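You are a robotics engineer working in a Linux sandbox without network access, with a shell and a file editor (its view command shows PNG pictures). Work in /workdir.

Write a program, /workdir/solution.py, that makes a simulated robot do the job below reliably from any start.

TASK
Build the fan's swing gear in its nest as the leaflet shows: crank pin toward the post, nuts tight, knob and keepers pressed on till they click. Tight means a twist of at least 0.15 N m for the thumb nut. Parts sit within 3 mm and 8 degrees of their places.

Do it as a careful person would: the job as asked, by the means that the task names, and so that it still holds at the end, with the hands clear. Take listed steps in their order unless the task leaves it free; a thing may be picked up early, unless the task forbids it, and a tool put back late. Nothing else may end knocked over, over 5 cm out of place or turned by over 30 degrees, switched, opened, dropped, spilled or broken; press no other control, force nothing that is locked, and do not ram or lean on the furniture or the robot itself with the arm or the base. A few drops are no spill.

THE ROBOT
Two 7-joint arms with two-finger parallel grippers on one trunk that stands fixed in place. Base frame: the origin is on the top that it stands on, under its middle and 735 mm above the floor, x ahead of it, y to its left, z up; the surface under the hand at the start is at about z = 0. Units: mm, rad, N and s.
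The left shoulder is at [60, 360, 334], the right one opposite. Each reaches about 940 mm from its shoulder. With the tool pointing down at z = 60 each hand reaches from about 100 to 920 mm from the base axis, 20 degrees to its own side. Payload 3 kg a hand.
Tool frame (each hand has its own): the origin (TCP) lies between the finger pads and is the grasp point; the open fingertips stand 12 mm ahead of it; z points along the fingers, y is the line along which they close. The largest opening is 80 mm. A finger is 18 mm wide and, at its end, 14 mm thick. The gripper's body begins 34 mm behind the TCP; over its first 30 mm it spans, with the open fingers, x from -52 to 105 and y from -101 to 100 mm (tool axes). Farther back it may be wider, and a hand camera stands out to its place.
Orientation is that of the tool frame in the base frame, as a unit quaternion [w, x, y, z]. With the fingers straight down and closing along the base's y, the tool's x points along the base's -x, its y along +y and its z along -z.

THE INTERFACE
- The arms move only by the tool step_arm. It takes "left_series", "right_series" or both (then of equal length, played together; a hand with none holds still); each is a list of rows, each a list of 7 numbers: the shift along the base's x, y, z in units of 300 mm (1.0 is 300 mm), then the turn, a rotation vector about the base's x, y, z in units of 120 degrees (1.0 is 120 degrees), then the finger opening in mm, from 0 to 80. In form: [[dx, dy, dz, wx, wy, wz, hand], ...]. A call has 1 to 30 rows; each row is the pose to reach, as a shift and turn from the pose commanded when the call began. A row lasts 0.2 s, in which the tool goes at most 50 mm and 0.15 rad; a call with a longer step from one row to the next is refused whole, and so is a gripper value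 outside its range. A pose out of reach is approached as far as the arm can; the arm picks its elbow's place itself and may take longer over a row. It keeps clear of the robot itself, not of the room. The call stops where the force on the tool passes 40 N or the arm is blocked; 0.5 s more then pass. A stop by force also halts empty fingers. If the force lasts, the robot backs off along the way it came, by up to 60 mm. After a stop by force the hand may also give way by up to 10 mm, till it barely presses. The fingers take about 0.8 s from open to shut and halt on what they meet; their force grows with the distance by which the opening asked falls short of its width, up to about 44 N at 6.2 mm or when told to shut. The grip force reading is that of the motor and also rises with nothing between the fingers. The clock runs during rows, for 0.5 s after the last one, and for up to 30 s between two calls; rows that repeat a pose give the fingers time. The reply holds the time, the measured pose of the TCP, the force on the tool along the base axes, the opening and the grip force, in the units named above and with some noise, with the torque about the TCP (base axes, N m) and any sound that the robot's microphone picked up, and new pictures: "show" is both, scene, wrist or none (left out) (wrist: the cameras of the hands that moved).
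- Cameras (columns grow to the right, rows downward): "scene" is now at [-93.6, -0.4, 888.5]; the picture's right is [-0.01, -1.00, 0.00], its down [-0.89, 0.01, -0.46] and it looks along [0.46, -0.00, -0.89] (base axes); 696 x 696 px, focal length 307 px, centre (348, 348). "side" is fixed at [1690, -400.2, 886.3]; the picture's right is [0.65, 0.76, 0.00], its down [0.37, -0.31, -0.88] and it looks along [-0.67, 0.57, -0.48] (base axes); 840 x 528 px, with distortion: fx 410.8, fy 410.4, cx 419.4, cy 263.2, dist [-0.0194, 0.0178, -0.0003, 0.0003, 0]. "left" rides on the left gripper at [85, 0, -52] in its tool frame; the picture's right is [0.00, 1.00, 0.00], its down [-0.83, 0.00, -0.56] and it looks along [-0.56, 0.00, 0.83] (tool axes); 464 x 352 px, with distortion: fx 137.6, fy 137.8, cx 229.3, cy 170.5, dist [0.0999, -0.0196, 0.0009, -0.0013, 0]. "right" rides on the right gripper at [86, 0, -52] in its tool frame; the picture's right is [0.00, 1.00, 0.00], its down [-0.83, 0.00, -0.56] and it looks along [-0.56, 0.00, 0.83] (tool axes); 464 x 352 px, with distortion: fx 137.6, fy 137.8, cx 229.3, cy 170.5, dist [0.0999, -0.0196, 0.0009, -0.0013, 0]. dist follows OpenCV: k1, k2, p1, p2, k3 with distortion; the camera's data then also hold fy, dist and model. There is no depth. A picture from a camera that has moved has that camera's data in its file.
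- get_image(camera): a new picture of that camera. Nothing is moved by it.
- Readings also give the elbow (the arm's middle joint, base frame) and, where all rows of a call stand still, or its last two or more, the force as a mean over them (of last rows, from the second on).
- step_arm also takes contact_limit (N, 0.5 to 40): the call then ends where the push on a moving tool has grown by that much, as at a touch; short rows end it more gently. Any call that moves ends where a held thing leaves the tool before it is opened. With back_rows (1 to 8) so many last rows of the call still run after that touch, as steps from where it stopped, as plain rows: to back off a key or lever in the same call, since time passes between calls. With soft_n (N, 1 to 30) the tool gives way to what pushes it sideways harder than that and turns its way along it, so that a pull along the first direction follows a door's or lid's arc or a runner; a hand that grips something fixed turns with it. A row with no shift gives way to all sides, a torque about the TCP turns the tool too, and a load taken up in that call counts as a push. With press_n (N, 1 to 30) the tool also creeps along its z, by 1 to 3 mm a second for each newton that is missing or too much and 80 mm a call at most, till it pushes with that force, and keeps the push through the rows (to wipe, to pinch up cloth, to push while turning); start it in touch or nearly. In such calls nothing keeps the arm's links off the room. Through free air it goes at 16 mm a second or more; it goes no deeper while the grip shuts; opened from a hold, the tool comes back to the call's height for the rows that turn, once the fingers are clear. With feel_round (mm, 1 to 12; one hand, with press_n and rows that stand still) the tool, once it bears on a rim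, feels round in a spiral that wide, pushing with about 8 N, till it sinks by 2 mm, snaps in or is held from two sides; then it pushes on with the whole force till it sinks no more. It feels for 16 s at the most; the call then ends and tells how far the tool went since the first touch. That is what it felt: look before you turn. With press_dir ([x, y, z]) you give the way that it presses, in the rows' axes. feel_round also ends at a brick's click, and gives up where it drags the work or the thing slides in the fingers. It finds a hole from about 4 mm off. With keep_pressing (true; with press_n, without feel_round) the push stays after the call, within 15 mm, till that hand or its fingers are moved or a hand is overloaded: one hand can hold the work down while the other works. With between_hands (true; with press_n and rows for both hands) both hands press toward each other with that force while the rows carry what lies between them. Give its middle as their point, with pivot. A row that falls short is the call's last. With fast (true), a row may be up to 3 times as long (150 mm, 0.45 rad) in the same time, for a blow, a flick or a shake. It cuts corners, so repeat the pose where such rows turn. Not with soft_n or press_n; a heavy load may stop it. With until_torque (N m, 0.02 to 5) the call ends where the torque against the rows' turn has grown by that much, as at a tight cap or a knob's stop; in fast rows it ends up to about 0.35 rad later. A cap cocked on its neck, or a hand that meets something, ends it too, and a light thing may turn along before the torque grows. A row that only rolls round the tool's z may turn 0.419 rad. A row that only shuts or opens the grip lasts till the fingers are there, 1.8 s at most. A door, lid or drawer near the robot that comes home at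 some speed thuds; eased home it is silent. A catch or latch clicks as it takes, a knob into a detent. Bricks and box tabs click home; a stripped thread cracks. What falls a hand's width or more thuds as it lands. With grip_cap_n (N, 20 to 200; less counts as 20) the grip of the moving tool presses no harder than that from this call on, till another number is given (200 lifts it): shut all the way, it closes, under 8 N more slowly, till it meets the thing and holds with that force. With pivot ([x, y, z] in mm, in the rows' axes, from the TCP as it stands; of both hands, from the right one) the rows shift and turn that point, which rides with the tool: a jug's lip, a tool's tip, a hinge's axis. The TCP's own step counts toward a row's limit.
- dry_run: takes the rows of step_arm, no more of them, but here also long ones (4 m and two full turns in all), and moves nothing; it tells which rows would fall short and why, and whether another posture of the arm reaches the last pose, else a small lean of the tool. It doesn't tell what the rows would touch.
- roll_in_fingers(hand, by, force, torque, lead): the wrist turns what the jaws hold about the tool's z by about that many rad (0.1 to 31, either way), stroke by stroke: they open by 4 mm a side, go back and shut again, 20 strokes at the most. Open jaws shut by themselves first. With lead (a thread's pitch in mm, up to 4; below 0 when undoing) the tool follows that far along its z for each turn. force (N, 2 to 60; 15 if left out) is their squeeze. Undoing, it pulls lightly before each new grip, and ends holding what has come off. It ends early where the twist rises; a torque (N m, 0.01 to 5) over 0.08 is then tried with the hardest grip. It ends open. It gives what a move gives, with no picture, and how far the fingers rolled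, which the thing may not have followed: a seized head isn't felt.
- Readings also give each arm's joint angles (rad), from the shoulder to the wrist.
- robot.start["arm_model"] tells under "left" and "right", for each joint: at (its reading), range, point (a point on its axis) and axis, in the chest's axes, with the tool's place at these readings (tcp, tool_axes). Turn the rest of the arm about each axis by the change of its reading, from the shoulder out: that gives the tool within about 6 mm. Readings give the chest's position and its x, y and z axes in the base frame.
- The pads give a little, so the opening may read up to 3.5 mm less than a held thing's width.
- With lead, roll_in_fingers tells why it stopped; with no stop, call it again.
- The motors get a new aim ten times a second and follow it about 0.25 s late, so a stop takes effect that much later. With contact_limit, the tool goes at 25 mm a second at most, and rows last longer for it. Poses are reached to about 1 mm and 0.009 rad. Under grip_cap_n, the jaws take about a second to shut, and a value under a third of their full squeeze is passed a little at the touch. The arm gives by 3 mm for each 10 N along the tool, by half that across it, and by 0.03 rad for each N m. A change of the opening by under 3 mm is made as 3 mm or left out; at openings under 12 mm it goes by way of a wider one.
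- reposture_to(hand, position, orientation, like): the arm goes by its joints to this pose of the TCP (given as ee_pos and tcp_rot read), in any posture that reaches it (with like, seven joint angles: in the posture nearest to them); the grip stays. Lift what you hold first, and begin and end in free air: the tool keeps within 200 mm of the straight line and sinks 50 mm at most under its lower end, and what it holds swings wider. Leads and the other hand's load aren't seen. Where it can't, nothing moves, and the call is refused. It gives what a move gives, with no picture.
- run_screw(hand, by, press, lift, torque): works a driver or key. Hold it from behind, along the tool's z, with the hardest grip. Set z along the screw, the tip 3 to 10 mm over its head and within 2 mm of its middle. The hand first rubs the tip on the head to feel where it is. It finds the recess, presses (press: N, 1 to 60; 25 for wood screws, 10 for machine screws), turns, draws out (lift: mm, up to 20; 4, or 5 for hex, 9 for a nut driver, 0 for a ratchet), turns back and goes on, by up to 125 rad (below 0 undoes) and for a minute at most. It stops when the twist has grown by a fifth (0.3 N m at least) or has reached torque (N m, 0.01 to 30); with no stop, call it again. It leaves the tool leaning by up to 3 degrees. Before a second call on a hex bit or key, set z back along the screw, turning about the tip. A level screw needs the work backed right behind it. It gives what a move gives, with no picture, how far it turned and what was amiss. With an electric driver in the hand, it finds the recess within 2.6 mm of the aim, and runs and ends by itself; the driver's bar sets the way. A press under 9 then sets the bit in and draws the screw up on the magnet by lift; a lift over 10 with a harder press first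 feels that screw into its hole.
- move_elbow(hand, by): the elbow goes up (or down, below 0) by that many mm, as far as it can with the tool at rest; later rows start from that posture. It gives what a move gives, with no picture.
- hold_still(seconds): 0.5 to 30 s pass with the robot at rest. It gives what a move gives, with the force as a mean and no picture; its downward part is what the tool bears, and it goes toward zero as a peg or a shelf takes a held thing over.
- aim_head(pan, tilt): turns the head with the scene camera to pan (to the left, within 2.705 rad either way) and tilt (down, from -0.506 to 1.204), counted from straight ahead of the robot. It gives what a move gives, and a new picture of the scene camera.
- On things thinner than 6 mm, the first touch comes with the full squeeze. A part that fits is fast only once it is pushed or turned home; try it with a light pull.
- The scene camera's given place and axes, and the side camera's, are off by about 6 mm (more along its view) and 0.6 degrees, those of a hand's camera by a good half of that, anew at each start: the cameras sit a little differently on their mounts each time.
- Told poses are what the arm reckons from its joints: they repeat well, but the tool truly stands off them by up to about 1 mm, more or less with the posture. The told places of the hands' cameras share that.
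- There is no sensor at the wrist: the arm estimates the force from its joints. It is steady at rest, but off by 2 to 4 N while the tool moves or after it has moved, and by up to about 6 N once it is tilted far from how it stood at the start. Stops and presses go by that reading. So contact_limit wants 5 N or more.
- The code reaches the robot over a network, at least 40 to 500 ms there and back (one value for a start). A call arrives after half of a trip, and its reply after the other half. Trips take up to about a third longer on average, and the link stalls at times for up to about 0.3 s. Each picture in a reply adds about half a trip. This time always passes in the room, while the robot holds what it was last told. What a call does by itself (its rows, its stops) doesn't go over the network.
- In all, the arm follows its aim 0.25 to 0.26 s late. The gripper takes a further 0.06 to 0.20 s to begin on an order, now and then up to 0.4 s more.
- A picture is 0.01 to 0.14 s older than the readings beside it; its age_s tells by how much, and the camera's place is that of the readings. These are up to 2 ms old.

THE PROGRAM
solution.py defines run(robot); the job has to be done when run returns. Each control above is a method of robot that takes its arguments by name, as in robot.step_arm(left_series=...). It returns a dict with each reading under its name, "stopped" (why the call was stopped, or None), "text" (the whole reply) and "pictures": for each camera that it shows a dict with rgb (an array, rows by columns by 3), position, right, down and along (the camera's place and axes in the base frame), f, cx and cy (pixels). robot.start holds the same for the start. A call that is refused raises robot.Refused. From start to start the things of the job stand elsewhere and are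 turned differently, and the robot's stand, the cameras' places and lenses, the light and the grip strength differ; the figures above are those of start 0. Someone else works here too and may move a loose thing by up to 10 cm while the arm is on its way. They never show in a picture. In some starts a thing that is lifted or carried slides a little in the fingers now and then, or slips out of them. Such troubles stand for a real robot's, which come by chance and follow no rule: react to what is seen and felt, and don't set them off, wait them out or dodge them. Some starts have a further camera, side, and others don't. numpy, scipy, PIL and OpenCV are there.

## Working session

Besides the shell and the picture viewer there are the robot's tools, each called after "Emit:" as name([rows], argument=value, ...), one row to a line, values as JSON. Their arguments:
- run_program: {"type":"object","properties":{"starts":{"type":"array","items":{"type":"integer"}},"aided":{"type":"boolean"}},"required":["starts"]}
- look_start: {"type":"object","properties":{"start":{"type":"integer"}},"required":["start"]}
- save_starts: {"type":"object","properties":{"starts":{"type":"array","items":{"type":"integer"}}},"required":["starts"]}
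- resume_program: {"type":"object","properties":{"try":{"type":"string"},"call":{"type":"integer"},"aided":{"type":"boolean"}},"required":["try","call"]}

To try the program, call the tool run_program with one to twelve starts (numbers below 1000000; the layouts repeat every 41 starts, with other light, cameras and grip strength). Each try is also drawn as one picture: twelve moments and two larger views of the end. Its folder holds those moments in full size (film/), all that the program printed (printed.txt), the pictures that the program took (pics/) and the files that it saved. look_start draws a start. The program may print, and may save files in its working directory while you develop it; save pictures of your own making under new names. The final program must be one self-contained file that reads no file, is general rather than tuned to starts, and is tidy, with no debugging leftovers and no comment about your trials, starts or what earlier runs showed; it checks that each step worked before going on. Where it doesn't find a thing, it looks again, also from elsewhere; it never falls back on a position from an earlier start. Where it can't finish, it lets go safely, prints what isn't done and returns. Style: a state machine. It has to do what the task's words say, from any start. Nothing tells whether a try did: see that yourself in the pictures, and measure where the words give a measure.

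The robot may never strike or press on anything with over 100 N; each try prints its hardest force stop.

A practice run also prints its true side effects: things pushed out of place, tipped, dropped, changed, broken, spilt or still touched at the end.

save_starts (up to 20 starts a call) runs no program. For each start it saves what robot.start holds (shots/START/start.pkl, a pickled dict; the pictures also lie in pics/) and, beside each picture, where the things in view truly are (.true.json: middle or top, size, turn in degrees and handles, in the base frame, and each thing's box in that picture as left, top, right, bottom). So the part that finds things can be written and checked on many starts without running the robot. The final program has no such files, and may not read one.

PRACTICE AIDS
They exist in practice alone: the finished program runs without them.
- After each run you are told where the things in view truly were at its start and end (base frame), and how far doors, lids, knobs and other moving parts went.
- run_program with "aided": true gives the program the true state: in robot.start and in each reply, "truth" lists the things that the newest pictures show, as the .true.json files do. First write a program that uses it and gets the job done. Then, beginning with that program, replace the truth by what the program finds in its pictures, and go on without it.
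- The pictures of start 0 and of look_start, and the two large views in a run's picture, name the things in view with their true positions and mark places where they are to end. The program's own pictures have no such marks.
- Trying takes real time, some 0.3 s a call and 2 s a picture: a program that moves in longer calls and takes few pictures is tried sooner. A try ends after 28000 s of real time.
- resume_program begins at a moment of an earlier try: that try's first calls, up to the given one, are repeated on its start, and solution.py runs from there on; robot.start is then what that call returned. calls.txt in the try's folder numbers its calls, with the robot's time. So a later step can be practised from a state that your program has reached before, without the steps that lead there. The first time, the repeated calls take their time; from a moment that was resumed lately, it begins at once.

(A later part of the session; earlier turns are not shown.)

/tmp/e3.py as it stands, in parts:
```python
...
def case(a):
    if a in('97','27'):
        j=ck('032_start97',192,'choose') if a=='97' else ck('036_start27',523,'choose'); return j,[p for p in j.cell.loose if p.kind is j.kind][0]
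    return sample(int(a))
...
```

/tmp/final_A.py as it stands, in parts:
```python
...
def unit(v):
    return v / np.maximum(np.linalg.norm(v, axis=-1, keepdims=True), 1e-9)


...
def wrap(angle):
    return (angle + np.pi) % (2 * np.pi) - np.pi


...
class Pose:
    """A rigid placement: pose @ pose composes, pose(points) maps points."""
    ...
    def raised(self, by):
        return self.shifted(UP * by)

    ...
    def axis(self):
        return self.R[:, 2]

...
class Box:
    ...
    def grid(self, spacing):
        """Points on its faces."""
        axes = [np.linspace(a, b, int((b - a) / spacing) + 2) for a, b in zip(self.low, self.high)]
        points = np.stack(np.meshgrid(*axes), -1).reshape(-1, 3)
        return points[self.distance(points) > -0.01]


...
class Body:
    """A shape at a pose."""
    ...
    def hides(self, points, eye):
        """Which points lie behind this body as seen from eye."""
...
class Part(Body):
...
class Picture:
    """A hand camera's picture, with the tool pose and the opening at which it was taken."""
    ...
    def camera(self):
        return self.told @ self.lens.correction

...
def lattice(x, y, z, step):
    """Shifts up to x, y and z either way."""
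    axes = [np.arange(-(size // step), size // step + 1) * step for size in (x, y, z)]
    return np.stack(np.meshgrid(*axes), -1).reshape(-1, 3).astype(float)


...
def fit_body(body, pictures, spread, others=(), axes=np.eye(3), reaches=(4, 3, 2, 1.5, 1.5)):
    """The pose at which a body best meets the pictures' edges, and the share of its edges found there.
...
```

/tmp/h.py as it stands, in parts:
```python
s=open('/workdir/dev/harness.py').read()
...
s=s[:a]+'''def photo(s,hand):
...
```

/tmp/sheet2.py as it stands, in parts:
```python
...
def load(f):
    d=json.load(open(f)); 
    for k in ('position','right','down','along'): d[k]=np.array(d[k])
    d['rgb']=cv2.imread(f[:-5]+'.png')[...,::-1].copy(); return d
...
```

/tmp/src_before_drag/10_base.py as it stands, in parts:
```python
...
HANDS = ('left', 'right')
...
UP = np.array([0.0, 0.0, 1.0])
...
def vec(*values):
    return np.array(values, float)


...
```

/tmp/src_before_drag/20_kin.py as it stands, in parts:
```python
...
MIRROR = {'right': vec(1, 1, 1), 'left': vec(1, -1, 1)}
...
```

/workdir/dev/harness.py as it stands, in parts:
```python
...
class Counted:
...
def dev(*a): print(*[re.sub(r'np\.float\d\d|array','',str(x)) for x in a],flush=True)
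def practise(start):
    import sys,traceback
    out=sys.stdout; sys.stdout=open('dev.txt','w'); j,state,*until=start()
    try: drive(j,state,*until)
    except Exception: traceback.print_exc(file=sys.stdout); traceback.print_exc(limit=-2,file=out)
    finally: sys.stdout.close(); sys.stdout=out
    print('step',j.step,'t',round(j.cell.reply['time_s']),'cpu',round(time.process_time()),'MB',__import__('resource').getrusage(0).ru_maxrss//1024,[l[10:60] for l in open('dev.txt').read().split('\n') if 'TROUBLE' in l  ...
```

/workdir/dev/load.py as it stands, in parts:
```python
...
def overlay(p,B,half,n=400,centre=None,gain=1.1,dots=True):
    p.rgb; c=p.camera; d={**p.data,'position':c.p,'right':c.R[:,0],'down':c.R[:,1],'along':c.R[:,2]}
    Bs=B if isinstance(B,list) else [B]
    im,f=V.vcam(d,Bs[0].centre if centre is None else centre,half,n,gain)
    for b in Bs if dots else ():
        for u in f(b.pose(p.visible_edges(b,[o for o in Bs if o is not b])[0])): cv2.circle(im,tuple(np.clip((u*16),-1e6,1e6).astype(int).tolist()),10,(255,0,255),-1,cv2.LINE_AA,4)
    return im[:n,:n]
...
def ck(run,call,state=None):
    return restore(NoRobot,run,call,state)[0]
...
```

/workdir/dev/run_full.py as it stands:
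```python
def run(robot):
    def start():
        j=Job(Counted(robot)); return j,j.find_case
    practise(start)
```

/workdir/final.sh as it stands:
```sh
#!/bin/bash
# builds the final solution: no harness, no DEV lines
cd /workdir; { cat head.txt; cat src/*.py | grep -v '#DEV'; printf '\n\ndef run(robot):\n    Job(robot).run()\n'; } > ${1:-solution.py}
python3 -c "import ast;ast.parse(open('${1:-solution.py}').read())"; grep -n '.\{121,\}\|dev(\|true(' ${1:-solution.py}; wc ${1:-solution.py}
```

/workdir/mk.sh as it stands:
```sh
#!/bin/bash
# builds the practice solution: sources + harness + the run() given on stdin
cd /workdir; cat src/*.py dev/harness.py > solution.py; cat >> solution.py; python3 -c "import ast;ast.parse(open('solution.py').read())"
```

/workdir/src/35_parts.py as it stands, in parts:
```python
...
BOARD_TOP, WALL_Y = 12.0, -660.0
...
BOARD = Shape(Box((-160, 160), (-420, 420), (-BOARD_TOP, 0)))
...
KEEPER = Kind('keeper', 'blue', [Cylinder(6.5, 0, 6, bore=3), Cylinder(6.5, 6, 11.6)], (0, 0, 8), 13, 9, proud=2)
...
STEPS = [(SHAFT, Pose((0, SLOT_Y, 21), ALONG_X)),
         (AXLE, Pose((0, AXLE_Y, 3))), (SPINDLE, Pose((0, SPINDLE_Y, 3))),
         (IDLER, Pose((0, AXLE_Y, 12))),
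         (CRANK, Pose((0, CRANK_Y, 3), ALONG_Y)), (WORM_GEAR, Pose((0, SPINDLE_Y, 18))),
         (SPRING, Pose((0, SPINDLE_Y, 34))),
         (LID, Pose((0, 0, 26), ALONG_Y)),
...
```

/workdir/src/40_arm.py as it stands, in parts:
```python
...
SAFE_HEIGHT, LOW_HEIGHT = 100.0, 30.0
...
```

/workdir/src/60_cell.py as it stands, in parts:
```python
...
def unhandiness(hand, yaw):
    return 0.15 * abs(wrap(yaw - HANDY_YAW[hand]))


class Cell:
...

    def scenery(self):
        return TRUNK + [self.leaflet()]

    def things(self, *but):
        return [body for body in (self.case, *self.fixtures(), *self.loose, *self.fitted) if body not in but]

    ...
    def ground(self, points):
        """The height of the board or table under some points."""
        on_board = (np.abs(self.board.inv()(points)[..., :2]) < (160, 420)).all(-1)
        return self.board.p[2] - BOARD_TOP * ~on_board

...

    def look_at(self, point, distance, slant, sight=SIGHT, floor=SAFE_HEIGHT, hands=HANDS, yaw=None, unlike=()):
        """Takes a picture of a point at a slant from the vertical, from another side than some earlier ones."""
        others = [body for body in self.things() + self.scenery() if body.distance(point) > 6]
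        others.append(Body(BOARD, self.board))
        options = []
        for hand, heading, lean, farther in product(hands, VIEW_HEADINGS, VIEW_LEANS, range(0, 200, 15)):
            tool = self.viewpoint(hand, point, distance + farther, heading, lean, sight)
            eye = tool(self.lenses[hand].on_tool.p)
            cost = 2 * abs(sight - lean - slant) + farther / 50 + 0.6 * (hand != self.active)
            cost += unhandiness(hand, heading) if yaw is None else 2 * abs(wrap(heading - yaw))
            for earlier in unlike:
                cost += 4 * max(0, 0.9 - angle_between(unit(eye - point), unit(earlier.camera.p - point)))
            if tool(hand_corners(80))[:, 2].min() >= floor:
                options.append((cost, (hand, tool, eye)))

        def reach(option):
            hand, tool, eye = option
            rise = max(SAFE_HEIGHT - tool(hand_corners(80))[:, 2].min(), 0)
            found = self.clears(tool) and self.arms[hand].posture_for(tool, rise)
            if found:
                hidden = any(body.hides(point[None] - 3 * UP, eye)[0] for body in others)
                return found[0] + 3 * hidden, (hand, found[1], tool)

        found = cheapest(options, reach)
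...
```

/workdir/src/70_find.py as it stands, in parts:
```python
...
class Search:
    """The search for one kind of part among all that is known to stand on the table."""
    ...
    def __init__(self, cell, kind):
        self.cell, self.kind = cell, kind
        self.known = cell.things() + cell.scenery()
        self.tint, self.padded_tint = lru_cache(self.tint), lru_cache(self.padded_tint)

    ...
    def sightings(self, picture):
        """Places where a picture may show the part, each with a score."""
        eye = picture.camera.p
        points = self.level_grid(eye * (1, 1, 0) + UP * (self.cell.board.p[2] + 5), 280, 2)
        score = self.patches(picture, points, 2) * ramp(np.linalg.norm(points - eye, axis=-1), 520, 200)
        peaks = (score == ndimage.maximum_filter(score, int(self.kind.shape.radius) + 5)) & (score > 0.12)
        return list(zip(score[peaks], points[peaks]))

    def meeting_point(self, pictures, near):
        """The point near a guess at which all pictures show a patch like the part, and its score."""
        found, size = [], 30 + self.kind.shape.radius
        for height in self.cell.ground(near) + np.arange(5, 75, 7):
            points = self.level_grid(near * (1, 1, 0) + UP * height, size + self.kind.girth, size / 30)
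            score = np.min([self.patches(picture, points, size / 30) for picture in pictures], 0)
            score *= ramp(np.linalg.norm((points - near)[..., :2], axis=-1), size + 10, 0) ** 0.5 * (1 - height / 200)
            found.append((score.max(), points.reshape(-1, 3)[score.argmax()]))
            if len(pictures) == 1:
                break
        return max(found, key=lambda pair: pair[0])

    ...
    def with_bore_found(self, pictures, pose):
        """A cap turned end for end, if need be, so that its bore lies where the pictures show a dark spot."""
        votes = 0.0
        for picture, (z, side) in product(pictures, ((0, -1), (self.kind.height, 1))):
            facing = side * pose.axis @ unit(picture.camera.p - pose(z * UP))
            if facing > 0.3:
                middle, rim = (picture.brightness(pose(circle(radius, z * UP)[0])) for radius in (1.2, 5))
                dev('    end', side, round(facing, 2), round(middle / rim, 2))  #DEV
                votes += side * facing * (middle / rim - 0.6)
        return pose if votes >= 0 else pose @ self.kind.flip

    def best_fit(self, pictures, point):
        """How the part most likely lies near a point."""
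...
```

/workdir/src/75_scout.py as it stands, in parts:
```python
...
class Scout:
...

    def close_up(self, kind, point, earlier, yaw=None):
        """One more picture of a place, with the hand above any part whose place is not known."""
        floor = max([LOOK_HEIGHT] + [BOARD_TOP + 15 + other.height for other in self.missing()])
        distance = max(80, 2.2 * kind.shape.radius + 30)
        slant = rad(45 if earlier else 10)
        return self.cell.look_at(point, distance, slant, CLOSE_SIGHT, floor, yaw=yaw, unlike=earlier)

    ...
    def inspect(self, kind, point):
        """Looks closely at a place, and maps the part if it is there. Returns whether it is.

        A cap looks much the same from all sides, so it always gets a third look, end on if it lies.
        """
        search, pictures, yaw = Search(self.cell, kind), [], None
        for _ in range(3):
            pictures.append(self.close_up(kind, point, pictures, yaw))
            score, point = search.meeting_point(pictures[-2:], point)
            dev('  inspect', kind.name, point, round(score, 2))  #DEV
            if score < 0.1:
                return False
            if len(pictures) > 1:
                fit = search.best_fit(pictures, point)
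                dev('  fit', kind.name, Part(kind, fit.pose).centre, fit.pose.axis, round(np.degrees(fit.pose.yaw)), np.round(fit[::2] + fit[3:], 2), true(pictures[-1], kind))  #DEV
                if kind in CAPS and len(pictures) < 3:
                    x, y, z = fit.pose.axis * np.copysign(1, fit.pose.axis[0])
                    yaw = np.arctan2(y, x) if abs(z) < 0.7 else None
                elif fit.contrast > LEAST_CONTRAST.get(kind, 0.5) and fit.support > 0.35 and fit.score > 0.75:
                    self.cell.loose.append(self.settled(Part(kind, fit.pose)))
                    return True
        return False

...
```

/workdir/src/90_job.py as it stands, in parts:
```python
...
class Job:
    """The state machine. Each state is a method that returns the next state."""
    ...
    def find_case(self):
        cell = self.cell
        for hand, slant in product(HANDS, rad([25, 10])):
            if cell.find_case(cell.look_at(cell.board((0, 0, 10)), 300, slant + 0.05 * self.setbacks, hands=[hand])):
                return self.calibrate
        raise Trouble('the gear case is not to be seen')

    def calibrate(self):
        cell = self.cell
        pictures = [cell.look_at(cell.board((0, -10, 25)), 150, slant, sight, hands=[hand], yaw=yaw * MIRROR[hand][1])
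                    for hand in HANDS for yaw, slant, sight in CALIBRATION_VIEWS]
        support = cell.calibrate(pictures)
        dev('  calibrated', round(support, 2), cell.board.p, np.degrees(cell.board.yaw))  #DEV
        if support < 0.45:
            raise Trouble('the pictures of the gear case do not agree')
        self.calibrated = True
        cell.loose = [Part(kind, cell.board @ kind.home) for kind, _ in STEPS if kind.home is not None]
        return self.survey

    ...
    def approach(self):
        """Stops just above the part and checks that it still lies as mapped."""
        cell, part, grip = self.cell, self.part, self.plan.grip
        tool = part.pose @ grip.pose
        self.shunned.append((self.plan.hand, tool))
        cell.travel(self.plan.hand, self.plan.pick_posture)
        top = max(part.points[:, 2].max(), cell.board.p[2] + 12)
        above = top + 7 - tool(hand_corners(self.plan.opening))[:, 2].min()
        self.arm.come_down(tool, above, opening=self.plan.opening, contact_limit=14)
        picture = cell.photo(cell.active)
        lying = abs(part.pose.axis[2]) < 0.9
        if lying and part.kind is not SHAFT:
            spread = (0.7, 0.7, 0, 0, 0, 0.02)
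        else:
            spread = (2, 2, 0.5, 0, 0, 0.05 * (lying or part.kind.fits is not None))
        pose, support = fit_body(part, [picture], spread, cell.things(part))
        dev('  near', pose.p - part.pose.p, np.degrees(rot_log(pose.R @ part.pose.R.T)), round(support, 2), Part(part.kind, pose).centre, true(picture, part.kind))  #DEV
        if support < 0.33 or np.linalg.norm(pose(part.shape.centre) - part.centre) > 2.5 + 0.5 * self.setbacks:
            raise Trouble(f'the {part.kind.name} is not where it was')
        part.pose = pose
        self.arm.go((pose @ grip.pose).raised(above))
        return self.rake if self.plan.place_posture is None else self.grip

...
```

```bash
cd /workdir; cut -c1-220 runs/039_start27/dev.txt; cat /tmp/e8a.txt
```

```text
[523] t=1263 cpu=2 pic=0 step 11 pull knob: choose
  plan 13.04 False risk 1.6 left [ 185.04 -294.64   18.47] yaw -178 lean -30 -> [ 183.31 -234.67   18.47] yaw -178 lean -30
[523] t=1263 cpu=20 pic=0 step 11 pull knob: approach
  near [-0.52  0.1   0.  ] [ 0.    0.   -0.09] 0.7 [ 172.79 -321.4    10.14] []
[527] t=1283 cpu=20 pic=1 step 11 pull knob: rake
  behind [ 0.34 -0.83  0.03] [ 0.9 -1.4  2.1]
  raked [-1.28 63.37  0.  ] [-1.21 59.87  0.  ] [ 1.6 -2.   2.3]
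[531] t=1293 cpu=20 pic=1 step 11 pull knob: find_again
  inspect pull knob [ 167.25 -262.98    5.14] 0.65
  inspect pull knob [ 167.25 -262.98   12.14] 0.6
    end -1 0.7 0.68
  fit pull knob [ 166.22 -264.04   10.58] [ 0.95  0.3  -0.  ] 18 [1.85 0.82 0.87] []
  inspect pull knob [ 167.25 -262.98   12.14] 0.6
    end -1 0.7 0.66
  fit pull knob [ 166.   -264.17   10.39] [0.95 0.31 0.  ] -72 [1.91 0.83 0.95] []
[542] t=1321 cpu=32 pic=4 step 11 pull knob: survey
[542] t=1321 cpu=32 pic=4 step 11 pull knob: choose
  plan 11.8 False risk 1.5 left [ 174.31 -259.4    20.99] yaw 18 lean 37 -> [ 404.78 -183.01   35.14] yaw -120 lean -38
[542] t=1321 cpu=37 pic=4 step 11 pull knob: approach
  near [0.53 0.16 0.  ] [-0.  -0.   0.1] 0.78 [ 166.53 -263.99   10.14] []
[547] t=1336 cpu=37 pic=5 step 11 pull knob: grip
  touched [ 0.47 -0.39 -0.49] [ 1.4 -0.5  3.5]
  width 18.2 [ 1.1 -1.1  2.8] [ 0.37 -0.49 -0.59]
  in hand TRUE []
[550] t=1344 cpu=37 pic=6 step 11 pull knob: carry
[554] t=1355 cpu=37 pic=6 step 11 pull knob: set_down
[557] t=1360 cpu=37 pic=6 step 11 pull knob: find_again
  inspect pull knob [ 403.95 -189.37   17.14] 0.61
  inspect pull knob [ 401.07 -189.37   24.14] 0.54
    end -1 0.98 0.11
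    end -1 0.56 0.41
  fit pull knob [ 402.7  -188.02   22.3 ] [ 0.  0. -1.] 180 [2.16 0.82 0.86] []
  inspect pull knob [ 402.51 -189.37   31.14] 0.49
    end -1 0.98 0.12
    end -1 0.56 0.41
    end -1 0.62 0.18
  fit pull knob [ 402.79 -187.99   22.34] [ 0. -0. -1.] -180 [1.99 0.76 0.81] []
[571] t=1383 cpu=42 pic=9 step 11 pull knob: survey
[571] t=1383 cpu=42 pic=9 step 11 pull knob: choose
  plan 24.49 False risk 0.9 right [ 405.86 -184.32   27.59] yaw 50 lean 52 -> [ 413.66 -195.28   28.81] yaw 120 lean -30
[571] t=1383 cpu=46 pic=9 step 11 pull knob: approach
  near [0.03 0.38 0.13] [0. 0. 0.] 0.92 [ 402.82 -187.61   21.06] []
[577] t=1402 cpu=46 pic=10 step 11 pull knob: grip
  touched [ 0.51  0.04 -1.12] [-0.6  2.   0.4]
  width 19.1 [-0.7  1.9 -0.2] [ 0.51  0.14 -1.12]
  in hand TRUE []
[580] t=1409 cpu=46 pic=11 step 11 pull knob: carry
[584] t=1419 cpu=46 pic=11 step 11 pull knob: set_down
[587] t=1425 cpu=46 pic=11 step 11 pull knob: find_again
  inspect pull knob [ 410.72 -190.22   17.14] 0.62
  inspect pull knob [ 410.72 -191.67   24.14] 0.58
  fit pull knob [ 411.09 -192.29   22.65] [-0.48  0.88  0.  ] 119 [1.83 0.86 0.73] []
  inspect pull knob [ 410.72 -191.67   24.14] 0.57
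    end 1 0.68 1.01
  fit pull knob [ 411.31 -192.39   22.88] [-0.49  0.87  0.  ] 119 [1.83 0.86 0.71] []
[602] t=1454 cpu=51 pic=14 step 11 pull knob: survey
[602] t=1454 cpu=51 pic=14 step 11 pull knob: choose
  plan 5.35 True risk 0.5 right [ 406.34 -183.47   28.15] yaw 119 lean 45 -> [363.31  76.62  88.65] yaw 120 lean -45
[602] t=1454 cpu=54 pic=14 step 11 pull knob: approach
  near [-0.37  0.38  0.  ] [0.   0.   0.97] 0.93 [ 410.81 -192.09   22.14] []
[609] t=1472 cpu=54 pic=15 step 11 pull knob: grip
  touched [-0.49  0.25 -1.05] [ 0.2 -0.1  0. ]
  width 18.9 [-0.1 -0.7 -0.1] [-0.49  0.25 -1.05]
  in hand TRUE []
[612] t=1479 cpu=54 pic=16 step 11 pull knob: carry
[616] t=1487 cpu=54 pic=16 step 11 pull knob: align
  in hand TRUE []
  case [ 0.05 -0.4   0.  ] 0.41 error [  0.17   0.12 -16.48] [ 0.29  0.12 -0.3 ]
[617] t=1487 cpu=54 pic=17 step 11 pull knob: insert
  short by 1.4 [0.9  0.84] [ 0.8 -0.9  0.4]
[618] t=1490 cpu=54 pic=17 step 11 pull knob: press
   SOUND 619 ['heard: snap']
  pressed 15 [ 4.29 -3.15 19.68] [-0.1 -2.5 15.5] ['heard: snap']
  eased [ 3.89 -3.65 19.68] [-0.4 -1.6  7.6]
[621] t=1496 cpu=54 pic=17 step 11 pull knob: release
[622] t=1497 cpu=54 pic=17 step 11 pull knob: verify
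  near seat [ 0.54 -0.11  0.33] [-0.63 -0.15 -0.  ] 0.97 TRUE []
[631] t=1512 cpu=55 pic=19 step 11 pull knob: next_step
[631] t=1512 cpu=55 pic=19 step 12 keeper: true_crank
1 lid [336. -71.  70.] z-0.00 r399 [(22, 'keeper'), (29, 'fix')]
     plain NONE 0 s
     edge lid cost 18.7 risk 0.5 board left [323.54 -69.98  61.03] yaw 174 lean 30 roll 0 open 69 -> [380.1  -49.93  67.66] 26 s
     rake NONE 37 s
     room NONE 3 s
16 lid [ 439. -218.   61.] z-0.00 r405 [(36, 'fix'), (45, 'link')]
     plain NONE 0 s
     edge NONE 0 s
     rake NONE 37 s
     room NONE 0 s
17 pull knob [ 154. -262.    9.] z-1.00 r135 [(164, 'fix'), (185, 'fix')] edge 37
     plain pull knob cost 31.1 risk 6.2 board left [ 154.33 -257.92   15.64] yaw -100 lean -30 roll 0 open 31 -> [270.13 -50.04  22.79] 2 s
     edge pull knob cost 25.8 risk 1.6 board right [ 155.04 -253.87   19.72] yaw 80 lean 53 roll 0 open 31 -> [ 390.27 -219.94   23.8 ] 11 s
     rake pull knob cost 12.2 risk 1.5 RAKE left [ 146.04 -236.28   18.06] yaw -154 lean -30 roll 0 open 80 -> [ 138.27 -230.61    8.53] 21 s
     room NONE 6 s
19 worm gear [425. -27.  23.] z-0.56 r494 [(5, 'fix'), (11, 'case')]
     plain NONE 0 s
     edge NONE 37 s
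     rake worm gear cost 10.3 risk 0.9 RAKE right [431.94 -48.    27.53] yaw 14 lean 15 roll 0 open 80 -> [432.77 -61.4   22.79] 39 s
     room NONE 25 s
21 link [333. -42.  14.] z1.00 r420 [(1, 'fix'), (3, 'case')]
     plain NONE 0 s
     edge NONE 2 s
     rake NONE 8 s
     room NONE 2 s
25 clutch spindle [208. 294.  19.] z-0.14 r162 [(12, 'fix'), (13, 'fix')]
     plain NONE 0 s
     edge NONE 8 s
     rake clutch spindle cost 12.0 risk 1.2 RAKE right [211.39 286.24  28.33] yaw 23 lean 30 roll 0 open 80 -> [215.62 275.14  19.15] 29 s
     room NONE 2 s
26 clutch spring [ 319. -168.   18.] z0.00 r323 [(3, 'fix'), (4, 'link')]
     plain NONE 0 s
     edge clutch spring cost 13.5 risk 1.5 board left [ 308.33 -174.28   27.16] yaw 29 lean -15 roll 0 open 24 -> [280.92 -59.74  18.77] 7 s
     rake clutch spring cost 10.5 risk 1.0 RAKE left [ 314.99 -196.81   25.45] yaw -1 lean 0 roll 0 open 80 -> [ 318.9  -203.08   18.05] 12 s
     room link cost 8.5 risk 1.1 board right [ 336.22 -149.56   35.45] yaw 90 lean 0 roll 0 open 23 -> [280.89 -49.74  14.45] 5 s
38 clutch spring [ 261. -147.   18.] z0.00 r293 [(10, 'link'), (18, 'fix')]
     plain clutch spring cost 23.6 risk 8.0 board left [ 254.09 -150.44   29.25] yaw 41 lean -0 roll -10 open 18 -> [229.63 -59.57  19.48] 2 s
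     edge clutch spring cost 17.6 risk 5.5 board left [ 251.19 -155.61   27.13] yaw 41 lean -15 roll 0 open 18 -> [229.63 -59.57  18.74] 8 s
     rake clutch spring cost 9.5 risk 0.6 RAKE left [ 254.86 -175.65   25.42] yaw -4 lean -0 roll 0 open 80 -> [ 258.43 -182.15   18.02] 14 s
     room NONE 4 s
40 link [ 344. -214.   15.] z1.00 r320 [(2, 'fix'), (25, 'fix')]
     plain NONE 0 s
     edge NONE 1 s
     rake link cost 9.5 risk 0.5 RAKE right [ 356.43 -214.35   25.61] yaw 89 lean 0 roll 0 open 80 -> [ 404.35 -215.47   14.61] 29 s
     room NONE 2 s
42 link [ 346. -109.   46.] z-0.00 r381 [(0, 'fix'), (45, 'fix')]
     plain NONE 0 s
     edge NONE 23 s
     rake NONE 121 s
     room NONE 7 s
44 idler axle [250. 326.  14.] z-0.00 r193 [(4, 'fix'), (44, 'fix')]
     plain NONE 0 s
     edge NONE 8 s
     rake idler axle cost 11.6 risk 1.2 RAKE right [238.44 311.79  26.36] yaw 164 lean -8 roll 0 open 80 -> [232.94 268.76  14.48] 19 s
     room clutch spindle cost 11.5 risk 0.3 board left [273.43 246.53  56.78] yaw -40 lean 60 roll 0 open 19 -> [409.61 130.06  22.36] 24 s
47 link [ 353. -116.   21.] z0.00 r381 [(2, 'fix'), (19, 'fix')]
     plain NONE 0 s
     edge NONE 0 s
     rake NONE 85 s
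     room NONE 0 s
56 link [ 303. -134.   14.] z1.00 r332 [(17, 'fix'), (35, 'fix')]
     plain link cost 14.0 risk 4.7 board left [ 302.58 -140.53   27.44] yaw -96 lean 52 roll 0 open 23 -> [279.58 -59.96  14.7 ] 3 s
     edge link cost 4.8 risk 1.1 board left [ 302.49 -141.31   26.48] yaw -96 lean -0 roll 0 open 23 -> [ 399.38 -150.23   14.48] 5 s
     rake link cost 9.1 risk 0.4 RAKE left [ 300.16 -137.76   25.48] yaw -39 lean -0 roll 0 open 80 -> [ 281.31 -161.08   14.48] 34 s
     room NONE 4 s
80 link [369. -81.  14.] z1.00 r416 [(8, 'fix'), (22, 'case')]
     plain NONE 0 s
     edge NONE 1 s
     rake link cost 9.7 risk 0.5 RAKE left [362.67 -84.56  25.45] yaw -60 lean 0 roll 0 open 80 -> [ 316.45 -110.96   14.45] 40 s
     room NONE 2 s
87 lid [ 429. -110.   23.] z-1.00 r446 [(4, 'fix'), (10, 'case')]
     plain NONE 0 s
     edge lid cost 28.1 risk 5.7 board left [431.87 -95.79  40.55] yaw 79 lean -37 roll 0 open 69 -> [ 439.93 -109.9    70.72] 24 s
     rake lid cost 10.8 risk 0.3 RAKE left [436.34 -81.55  39.89] yaw -4 lean 7 roll -15 open 80 -> [ 426.77 -145.24   22.78] 42 s
     room NONE 3 s
96 link [387. -35.  40.] z0.00 r461 [(6, 'lid'), (13, 'fix')]
     plain NONE 0 s
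     edge NONE 0 s
     rake NONE 23 s
     room NONE 0 s
114 link [ 357. -239.   46.] z0.00 r320 [(14, 'fix'), (61, 'fix')]
     plain NONE 0 s
     edge NONE 27 s
     rake NONE 139 s
     room NONE 9 s
124 link [ 348. -193.   14.] z1.00 r333 [(12, 'fix'), (89, 'fix')]
     plain NONE 0 s
     edge NONE 1 s
     rake link cost 8.9 risk 0.1 RAKE left [ 343.86 -203.58   25.45] yaw -22 lean 0 roll 0 open 80 -> [ 335.29 -225.1    14.45] 18 s
     room NONE 2 s
135 lid [ 350. -236.   40.] z0.74 r316 [(6, 'keeper'), (51, 'keeper')]
     plain NONE 0 s
     edge NONE 0 s
     rake NONE 36 s
     room NONE 0 s
162 idler axle [232. 376.  15.] z0.00 r173 [(15, 'fix'), (16, 'crank gear')]
     plain NONE 0 s
     edge NONE 7 s
     rake NONE 5 s
     room crank gear cost 9.1 risk 0.5 board left [272.92 399.61  60.19] yaw -2 lean 37 roll 0 open 33 -> [411.04 360.    38.67] 57 s
166 link [ 351. -233.   44.] z0.00 r318 [(13, 'fix'), (61, 'keeper')]
     plain NONE 0 s
     edge NONE 20 s
     rake NONE 152 s
     room NONE 6 s
167 idler axle [301. 324.  14.] z-0.00 r243 [(3, 'fix'), (9, 'crank gear')]
     plain NONE 0 s
     edge NONE 7 s
     rake NONE 11 s
     room crank gear cost 8.4 risk 0.3 board left [325.83 326.47  59.99] yaw -40 lean 38 roll 0 open 33 -> [459.88 250.12  38.48] 58 s
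175 lid [ 467. -142.   23.] z-1.00 r462 [(62, 'fix'), (72, 'case')]
     plain NONE 0 s
     edge lid cost 32.6 risk 8.3 board right [ 465.2  -126.57   42.3 ] yaw 95 lean 23 roll 0 open 69 -> [ 450.26 -209.89   70.67] 38 s
     rake lid cost 10.2 risk 0.8 RAKE left [ 475.5  -112.68   32.63] yaw -17 lean -0 roll -8 open 80 -> [ 456.37 -175.05   22.73] 40 s
     room NONE 10 s
178 link [ 336. -252.   15.] z1.00 r297 [(9, 'fix'), (45, 'fix')]
     plain NONE 0 s
     edge NONE 1 s
     rake link cost 9.6 risk 0.7 RAKE left [ 337.16 -251.91   25.61] yaw -107 lean -0 roll 0 open 80 -> [ 369.53 -261.79   14.61] 17 s
     room NONE 2 s
186 lid [ 410. -137.   58.] z-0.00 r415 [(24, 'link'), (29, 'fix')]
     plain NONE 0 s
     edge NONE 0 s
     rake NONE 43 s
     room NONE 0 s
203 link [337. -87.  14.] z1.00 r389 [(19, 'fix'), (26, 'fix')]
     plain link cost 11.0 risk 5.2 seat left [342.43 -89.33  27.87] yaw -24 lean 45 roll 0 open 18 -> [359.69  -9.63  66.78] 5 s
     edge link cost 13.6 risk 5.6 board left [343.71 -89.9   28.91] yaw -24 lean 45 roll 0 open 18 -> [ 409.45 -120.25   14.48] 7 s
     rake link cost 9.1 risk 0.6 RAKE right [339.49 -90.41  25.48] yaw 36 lean -0 roll 0 open 80 -> [ 366.24 -127.39   14.48] 26 s
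     room NONE 7 s
214 idler axle [308. 323.  15.] z0.00 r251 [(16, 'crank gear'), (19, 'fix')]
     plain NONE 0 s
     edge NONE 7 s
     rake idler axle cost 16.3 risk 2.5 RAKE right [305.61 306.78  39.08] yaw 20 lean 0 roll -15 open 80 -> [320.45 289.87  14.71] 11 s
     room crank gear cost 8.5 risk 0.3 board left [341.1  311.83  60.27] yaw -36 lean 37 roll 0 open 33 -> [430.24 169.8   38.77] 53 s
224 lid [426. -22.  48.] z0.58 r498 [(6, 'case'), (6, 'fix')]
     plain NONE 0 s
     edge NONE 0 s
     rake NONE 22 s
     room NONE 0 s
229 keeper [334.   3.  18.] z0.00 r450 [(1, 'fix'), (4, 'case')]
     plain NONE 0 s
     edge NONE 3 s
     rake keeper cost 15.4 risk 3.5 RAKE left [359.84  20.85  28.43] yaw -30 lean 37 roll 0 open 80 -> [351.25  32.99  18.42] 15 s
     room NONE 1 s
231 lid [ 427. -416.   62.] z-0.00 r372 [(30, 'keeper'), (104, 'pull knob')]
     plain NONE 0 s
     edge NONE 0 s
     rake NONE 38 s
     room NONE 0 s
233 idler axle [269. 319.  15.] z-0.00 r213 [(3, 'fix'), (11, 'clutch spindle')]
     plain NONE 0 s
     edge NONE 7 s
     rake idler axle cost 22.2 risk 6.5 RAKE left [254.91 343.64  28.44] yaw 60 lean 45 roll 0 open 80 -> [238.68 336.36  14.79] 4 s
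     room clutch spindle cost 11.6 risk 0.7 board right [274.49 299.01  57.09] yaw -10 lean 60 roll 0 open 19 -> [389.52 190.07  22.67] 18 s
```

```bash
cd /workdir; python3 - <<'E'
import glob,re,numpy as np,collections
D=collections.defaultdict(list)
for f in sorted(glob.glob('runs/03*/dev.txt')):
    buf=[]
    for l in open(f):
        m=re.match(r'    end (-?1) ([\d.]+) ([\d.]+)',l)
        if m: buf.append((float(m[2]),float(m[3])))
        elif l.startswith('  fit '):
            k='knob' if 'knob' in l else 'keeper'
            ax=re.findall(r'\[([^\]]*)\]',l)[1].split(); z=float(ax[2])
            for b in buf: D[k,'up' if z>.9 else 'down' if z<-.9 else 'lying'].append((*b,f.split('/')[1]))
            buf=[]
for k,v in D.items():
    r=np.array([x[1] for x in v]); print(k,len(v),np.histogram(r,np.arange(0,1.45,.1))[0])
    print('   ',sorted(set(x for x in v if .45<x[1]<.88),key=lambda x:x[1])[:60])
E
```

```text
('keeper', 'up') 250 [  0   0   0   0   0   0   0   0   0  63 148  29  10   0]
    []
('knob', 'up') 115 [  0   0   0   0   0   0   0   0   0  13 102   0   0   0]
    []
('knob', 'lying') 31 [ 0  0  0  0  0 11 14  3  0  1  2  0  0  0]
    [(0.72, 0.5, '036_start27'), (0.72, 0.51, '036_start27'), (0.72, 0.52, '036_start27'), (0.72, 0.53, '036_start27'), (0.72, 0.54, '036_start27'), (0.62, 0.56, '036_start27'), (0.72, 0.57, '036_start27'), (0.61, 0.59, '036_start27'), (0.73, 0.6, '036_start27'), (0.61, 0.61, '036_start27'), (0.62, 0.61, '036_start27'), (0.73, 0.62, '036_start27'), (0.61, 0.62, '036_start27'), (0.61, 0.64, '036_start27'), (0.7, 0.66, '039_start27'), (0.61, 0.66, '036_start27'), (0.61, 0.67, '036_start27'), (0.59, 0.68, '036_start27'), (0.7, 0.68, '039_start27'), (0.73, 0.69, '036_start27'), (0.72, 0.69, '036_start27'), (0.73, 0.71, '036_start27'),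 (0.72, 0.71, '036_start27'), (0.61, 0.71, '036_start27')]
('knob', 'down') 5 [0 3 0 0 2 0 0 0 0 0 0 0 0 0]
    []
```

```bash
cd /workdir; python3 - <<'E'
import glob,re,numpy as np,collections
D=collections.defaultdict(list)
for f in sorted(glob.glob('runs/0[012]*/dev.txt')+glob.glob('runs/0[012]*/printed.txt')):
    buf=[]
    for l in open(f):
        m=re.match(r'    end (-?1) ([\d.]+) ([\d.]+)',l)
        if m: buf.append((float(m[2]),float(m[3])))
        elif l.startswith('  fit ') and buf:
            k='knob' if 'knob' in l else 'keeper'
            ax=re.findall(r'\[([^\]]*)\]',l)[1].split(); z=float(ax[2])
            for b in buf: D[k,'up' if z>.9 else 'down' if z<-.9 else 'lying'].append((*b,f.split('/')[1]))
            buf=[]
for k,v in D.items():
    r=np.array([x[1] for x in v]); print(k,len(v),np.histogram(r,np.arange(0,1.45,.1))[0])
    print('   ',sorted(set(x for x in v if .45<x[1]<.9),key=lambda x:x[1])[:60])
E
grep -n '0\.6)' src/70_find.py
```

```text
('keeper', 'up') 140 [ 0  0  0  0  0  0  0  1  0 25 95 12  7  0]
    [(0.62, 0.77, '029_start17')]
('knob', 'up') 95 [ 0  0  0  0  0  0  0  0  0 22 73  0  0  0]
    []
('knob', 'lying') 3 [0 0 0 0 0 2 0 0 0 0 1 0 0 0]
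    [(0.63, 0.54, '029_start52')]
192:                votes += side * facing * (middle / rim - 0.6)
```

```bash
cd /workdir; sed -i '192s/- 0.6)/- 0.8)/' src/70_find.py; cat > dev/offline.py <<'E'
# a cell and pictures rebuilt from the folder of a tidy run
exec(open('/workdir/dev/load.py').read())
import json
def offline(run):
    j=ck('036_start27',523,'choose'); c=j.cell; c.loose=[]; c.fitted=[]
    for l in c.lenses.values(): l.correction=Pose()
    P={}
    for f in glob.glob(f'/workdir/runs/{run}/pics/*.json'):
        n,h=f.split('/')[-1][:-5].split('_')[:2]
        if h in HANDS and int(n):
            d=json.load(open(f)); d['rgb']=np.frombuffer(open(f[:-5]+'.png','rb').read(),np.uint8); P[int(n)]=d,h
    def pic(n,opening=80):
        d,h=P[n]; d={**d,'rgb':cv2.imdecode(d['rgb'],1)[...,::-1].copy()}; p=Picture(d,c.lenses[h],opening); p.n=n; p.truth=None; return p
    ns=sorted(P); c.board=c.case.pose=Pose((330,0,12))
    k=next(i for i,n in enumerate(ns) if c.find_case(pic(n)))
    print('support',c.calibrate([pic(n) for n in ns[k+1:k+9]]),c.board.p)
    return j,pic,ns
E
cat > /tmp/k5.py <<'E'
exec(open('/workdir/dev/offline.py').read())
j,pic,ns=offline('038_start38'); c=j.cell
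c.fitted=[Part(k,c.case.pose@s) for k,s in STEPS[:13]]
S=Search(c,KEEPER)
for n in (739,766,861,888): print(n,sorted(S.sightings(pic(n)),key=lambda s:-s[0])[:2])
ims=[]
for seq,n0 in (((744,),739),((771,775,780,785),766),((866,),861),((893,897,902,908),888),((926,930),920)):
    pt=max(S.sightings(pic(n0)),key=lambda s:s[0])[1]; ps=[]
    for n in seq:
        ps.append(pic(n)); sc,pt=S.meeting_point(ps[-2:],pt); print(n,ps[-1].camera.p,round(sc,2),pt)
        if len(ps)>1:
            f=S.best_fit(ps,pt); print('    ',Part(KEEPER,f.pose).centre,f.pose.axis,f.score,f.contrast,f.support)
        ims.append(overlay(ps[-1],Part(KEEPER,f.pose if len(ps)>1 else Pose(pt)),30,300,dots=len(ps)>1)); cv2.putText(ims[-1],str(n),(4,16),0,.5,(255,255,255),1)
cv2.imwrite('/tmp/o.png',V.grid(ims,4))
E
python3 /tmp/k5.py
```

```text
support 0.7795770168304443 [360.06  50.57  12.  ]
739 [(np.float64(0.6192077398300171), array([ 335.76, -370.82,   17.  ]))]
766 [(np.float64(0.6288313865661621), array([ 337.16, -371.4 ,   17.  ]))]
861 [(np.float64(0.6263734238014173), array([ 338.86, -371.42,   17.  ]))]
888 [(np.float64(0.6302627325057983), array([ 336.52, -372.14,   17.  ]))]
744 [ 324.85 -289.68  147.08] 0.59 [ 335.76 -379.86    5.  ]
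771 [ 323.56 -280.19  147.41] 0.58 [ 335.87 -380.44    5.  ]
775 [ 301.2  -340.17   85.32] 0.62 [ 335.87 -379.15    5.  ]
     [ 335.78 -376.68    6.97] [ 0.04  0.89 -0.46] 1.1851424 0.70651376 0.4350254535675049
780 [ 379.28 -330.77   60.08] 0.59 [ 335.87 -379.15    5.  ]
    end 1 0.82 1.13
    end 1 0.83 1.06
    end 1 0.62 1.06
     [ 335.7  -376.9     3.87] [0. 0. 1.] 0.949141321393769 0.52149975 0.41596588492393494
785 [ 332.1  -316.34   60.18] 0.59 [ 334.58 -381.73    5.  ]
    end 1 0.82 1.12
    end 1 0.83 1.07
    end 1 0.62 1.03
    end 1 0.64 1.35
     [ 335.69 -376.78    4.14] [0. 0. 1.] 0.946704253009171 0.47691512 0.4083276689052582
866 [ 332.77 -284.99  146.49] 0.6 [ 336.28 -379.17    5.  ]
893 [ 335.34 -286.68  146.92] 0.59 [ 336.52 -379.88    5.  ]
897 [ 300.3  -340.57   85.64] 0.63 [ 336.52 -379.88    5.  ]
    end 1 0.98 1.06
    end 1 0.97 1.11
     [ 336.56 -376.72    6.13] [-0.18  0.42  0.89] 1.2420716 0.7287282 0.5662317276000977
902 [ 379.3  -330.07   61.11] 0.58 [ 335.23 -379.88    5.  ]
    end 1 0.84 1.15
    end 1 0.83 1.07
    end 1 0.63 1.12
     [ 335.62 -376.58    4.07] [0. 0. 1.] 1.01241575599228 0.523416 0.4253029227256775
908 [ 391.63 -411.49   66.59] 0.57 [ 337.81 -376.01   12.  ]
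    end -1 0.5 1.01
    end -1 0.34 1.33
    end -1 0.44 1.05
    end 1 0.4 0.91
     [ 335.41 -374.84    6.57] [-0.07  1.   -0.  ] 0.9692428 0.58919954 0.4120253324508667
926 [ 366.42 -320.71   60.79] 0.59 [ 333.33 -382.34    5.  ]
930 [ 332.41 -312.03   67.09] 0.63 [ 334.62 -382.34    5.  ]
    end 1 0.73 1.13
    end 1 0.74 1.31
     [ 335.14 -384.71    7.7 ] [0.11 0.99 0.  ] 1.0436881065368653 0.45066148 0.45835453271865845
```

View /tmp/o.png

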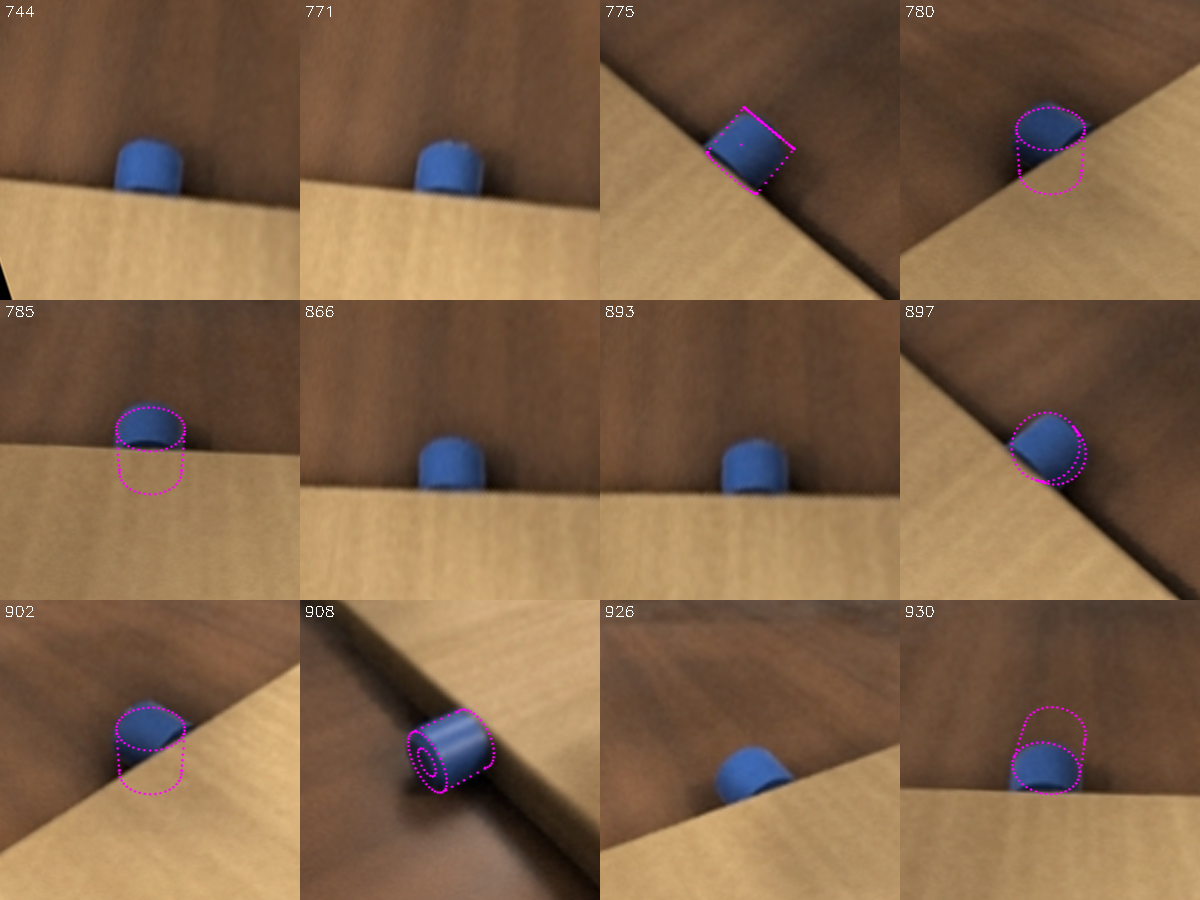

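```bash
cd /workdir; python3 - <<'E'
def sub(p,a,b,n=1):
    s=open(p).read(); assert s.count(a)==n,(p,a,s.count(a)); open(p,'w').write(s.replace(a,b))
p='src/60_cell.py'
sub(p,'''    def scenery(self):
''','''    def rim(self):
        """The board, as it hides what lies on the table beside it."""
        return Body(BOARD, self.board.raised(-1.5))

    def scenery(self):
''')
sub(p,"floor=SAFE_HEIGHT, hands=HANDS, yaw=None, unlike=()):","floor=SAFE_HEIGHT, hands=HANDS, yaws=(), unlike=()):")
sub(p,'''        others.append(Body(BOARD, self.board))
''','''        around = vec(*point[:2], self.board.p[2] - BOARD_TOP + 2) + lattice(12, 12, 0, 3)
        off_board = around[self.ground(around) < around[:, 2]]
''')
sub(p,"            cost += unhandiness(hand, heading) if yaw is None else 2 * abs(wrap(heading - yaw))\n",
"            cost += min((2 * abs(wrap(heading - yaw)) for yaw in yaws), default=unhandiness(hand, heading))\n")
sub(p,'''                return found[0] + 3 * hidden, (hand, found[1], tool)
''','''                behind_rim = self.rim().hides(off_board, eye).sum() / len(around)
                return found[0] + 3 * hidden + 15 * behind_rim, (hand, found[1], tool)
''')
p='src/70_find.py'
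sub(p,"self.known = cell.things() + cell.scenery()","self.known = [*cell.things(), *cell.scenery(), cell.rim()]")
sub(p,"for height in self.cell.ground(near) + np.arange(5, 75, 7):","for height in self.cell.ground(near + lattice(8, 8, 0, 8)).min() + np.arange(5, 75, 7):")
p='src/75_scout.py'
sub(p,"def close_up(self, kind, point, earlier, yaw=None):","def close_up(self, kind, point, earlier, yaws=()):")
sub(p,"floor, yaw=yaw, unlike=earlier)","floor, yaws=yaws, unlike=earlier)")
sub(p,"search, pictures, yaw = Search(self.cell, kind), [], None","search, pictures, yaws = Search(self.cell, kind), [], ()")
sub(p,"self.close_up(kind, point, pictures, yaw))","self.close_up(kind, point, pictures, yaws))")
sub(p,'''                    x, y, z = fit.pose.axis * np.copysign(1, fit.pose.axis[0])
                    yaw = np.arctan2(y, x) if abs(z) < 0.7 else None
''','''                    x, y, z = fit.pose.axis
                    yaws = np.arctan2(y, x) + vec(0, np.pi) if abs(z) < 0.7 else ()
''')
p='src/90_job.py'
sub(p,'''        pictures = [cell.look_at(cell.board((0, -10, 25)), 150, slant, sight, hands=[hand], yaw=yaw * MIRROR[hand][1])
''','''        middle = cell.board((0, -10, 25))
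        pictures = [cell.look_at(middle, 150, slant, sight, hands=[hand], yaws=[yaw * MIRROR[hand][1]])
''')
sub(p,"fit_body(part, [picture], spread, cell.things(part))","fit_body(part, [picture], spread, [*cell.things(part), cell.rim()])")
E
python3 /tmp/k5.py
```

```text
support 0.7795770168304443 [360.06  50.57  12.  ]
739 [(np.float64(0.6192077398300171), array([ 335.76, -370.82,   17.  ]))]
766 [(np.float64(0.6288313865661621), array([ 337.16, -371.4 ,   17.  ]))]
861 [(np.float64(0.6263734238014173), array([ 338.86, -371.42,   17.  ]))]
888 [(np.float64(0.6302627325057983), array([ 336.52, -372.14,   17.  ]))]
744 [ 324.85 -289.68  147.08] 0.59 [ 335.76 -379.86    5.  ]
771 [ 323.56 -280.19  147.41] 0.58 [ 335.87 -380.44    5.  ]
775 [ 301.2  -340.17   85.32] 0.62 [ 335.87 -379.15    5.  ]
    end -1 0.53 1.0
    end -1 0.34 1.04
     [ 335.5  -373.65    7.61] [-0.07  1.   -0.  ] 1.1180859 0.5491001 0.862726092338562
780 [ 379.28 -330.77   60.08] 0.59 [ 335.87 -379.15    5.  ]
    end 1 0.82 1.13
    end 1 0.83 1.06
    end 1 0.62 1.06
     [ 335.69 -376.86    3.94] [0. 0. 1.] 1.0640192717668953 0.5244207 0.5502715706825256
785 [ 332.1  -316.34   60.18] 0.59 [ 334.58 -381.73    5.  ]
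    end 1 0.82 1.12
    end 1 0.83 1.07
    end 1 0.62 1.03
    end 1 0.64 1.35
     [ 335.69 -376.73    4.21] [0. 0. 1.] 1.070692733675947 0.47549465 0.5558809638023376
866 [ 332.77 -284.99  146.49] 0.6 [ 336.28 -379.17    5.  ]
893 [ 335.34 -286.68  146.92] 0.59 [ 336.52 -379.88    5.  ]
897 [ 300.3  -340.57   85.64] 0.63 [ 336.52 -379.88    5.  ]
    end 1 0.98 1.06
    end 1 0.97 1.09
     [ 336.6  -376.71    6.  ] [-0.18  0.43  0.88] 1.1554887 0.73543644 0.7194166779518127
902 [ 379.3  -330.07   61.11] 0.58 [ 335.23 -379.88    5.  ]
    end 1 0.84 1.21
    end 1 0.83 1.04
    end 1 0.62 1.1
     [ 335.6  -376.22    4.43] [0. 0. 1.] 1.175270412587082 0.5183708 0.5620105862617493
908 [ 391.63 -411.49   66.59] 0.57 [ 337.81 -376.01   12.  ]
    end -1 0.5 1.01
    end -1 0.34 1.3
    end -1 0.44 1.05
    end 1 0.4 0.94
     [ 335.47 -374.71    6.64] [-0.07  1.   -0.  ] 1.0831072 0.5843737 0.6325911283493042
926 [ 366.42 -320.71   60.79] 0.59 [ 333.33 -382.34    5.  ]
930 [ 332.41 -312.03   67.09] 0.63 [ 334.62 -382.34    5.  ]
    end 1 0.62 1.14
    end 1 0.66 1.2
     [ 335.7  -376.65    4.53] [0. 0. 1.] 1.116210389137268 0.39348716 0.6847975850105286
```

```bash
cd /workdir; python3 - <<'E'
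def sub(p,a,b,n=1):
    s=open(p).read(); assert s.count(a)==n,(p,a,s.count(a)); open(p,'w').write(s.replace(a,b))
sub('src/70_find.py','''            facing = side * pose.axis @ unit(picture.camera.p - pose(z * UP))
            if facing > 0.3:
''','''            end, eye = pose([z * UP]), picture.camera.p
            facing = side * pose.axis @ unit(eye - end[0])
            if facing > 0.3 and not any(body.hides(end, eye)[0] for body in self.known):
''')
E
python3 /tmp/k5.py | tail -9
cat <<'E' | ./mk.sh
def run(robot):
    def start():
        j=Job(Counted(robot)); return j,j.find_case,lambda j,n: n=='choose'
    practise(start)
E
```

```text
     [ 335.6  -376.22    4.43] [0. 0. 1.] 1.175270412587082 0.5183708 0.5620105862617493
908 [ 391.63 -411.49   66.59] 0.57 [ 337.81 -376.01   12.  ]
    end 1 0.4 0.94
     [ 335.47 -374.71    6.64] [ 0.07 -1.    0.  ] 1.0831072 0.5843737 0.6325911283493042
926 [ 366.42 -320.71   60.79] 0.59 [ 333.33 -382.34    5.  ]
930 [ 332.41 -312.03   67.09] 0.63 [ 334.62 -382.34    5.  ]
    end 1 0.62 1.14
    end 1 0.66 1.2
     [ 335.7  -376.65    4.53] [0. 0. 1.] 1.116210389137268 0.39348716 0.6847975850105286
```

```bash
cd /workdir; ./final.sh /tmp/chk.py; python3 -m pyflakes /tmp/chk.py 2>&1 | head; ./mk.sh < dev/run_full.py; df -h /workdir | tail -1; du -sh runs
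```

```text
  2386  13685 114815 /tmp/chk.py
python3.13: No module named pyflakes
/dev/vda        252G  7.2G   75G   9% /
5.5G	runs
```

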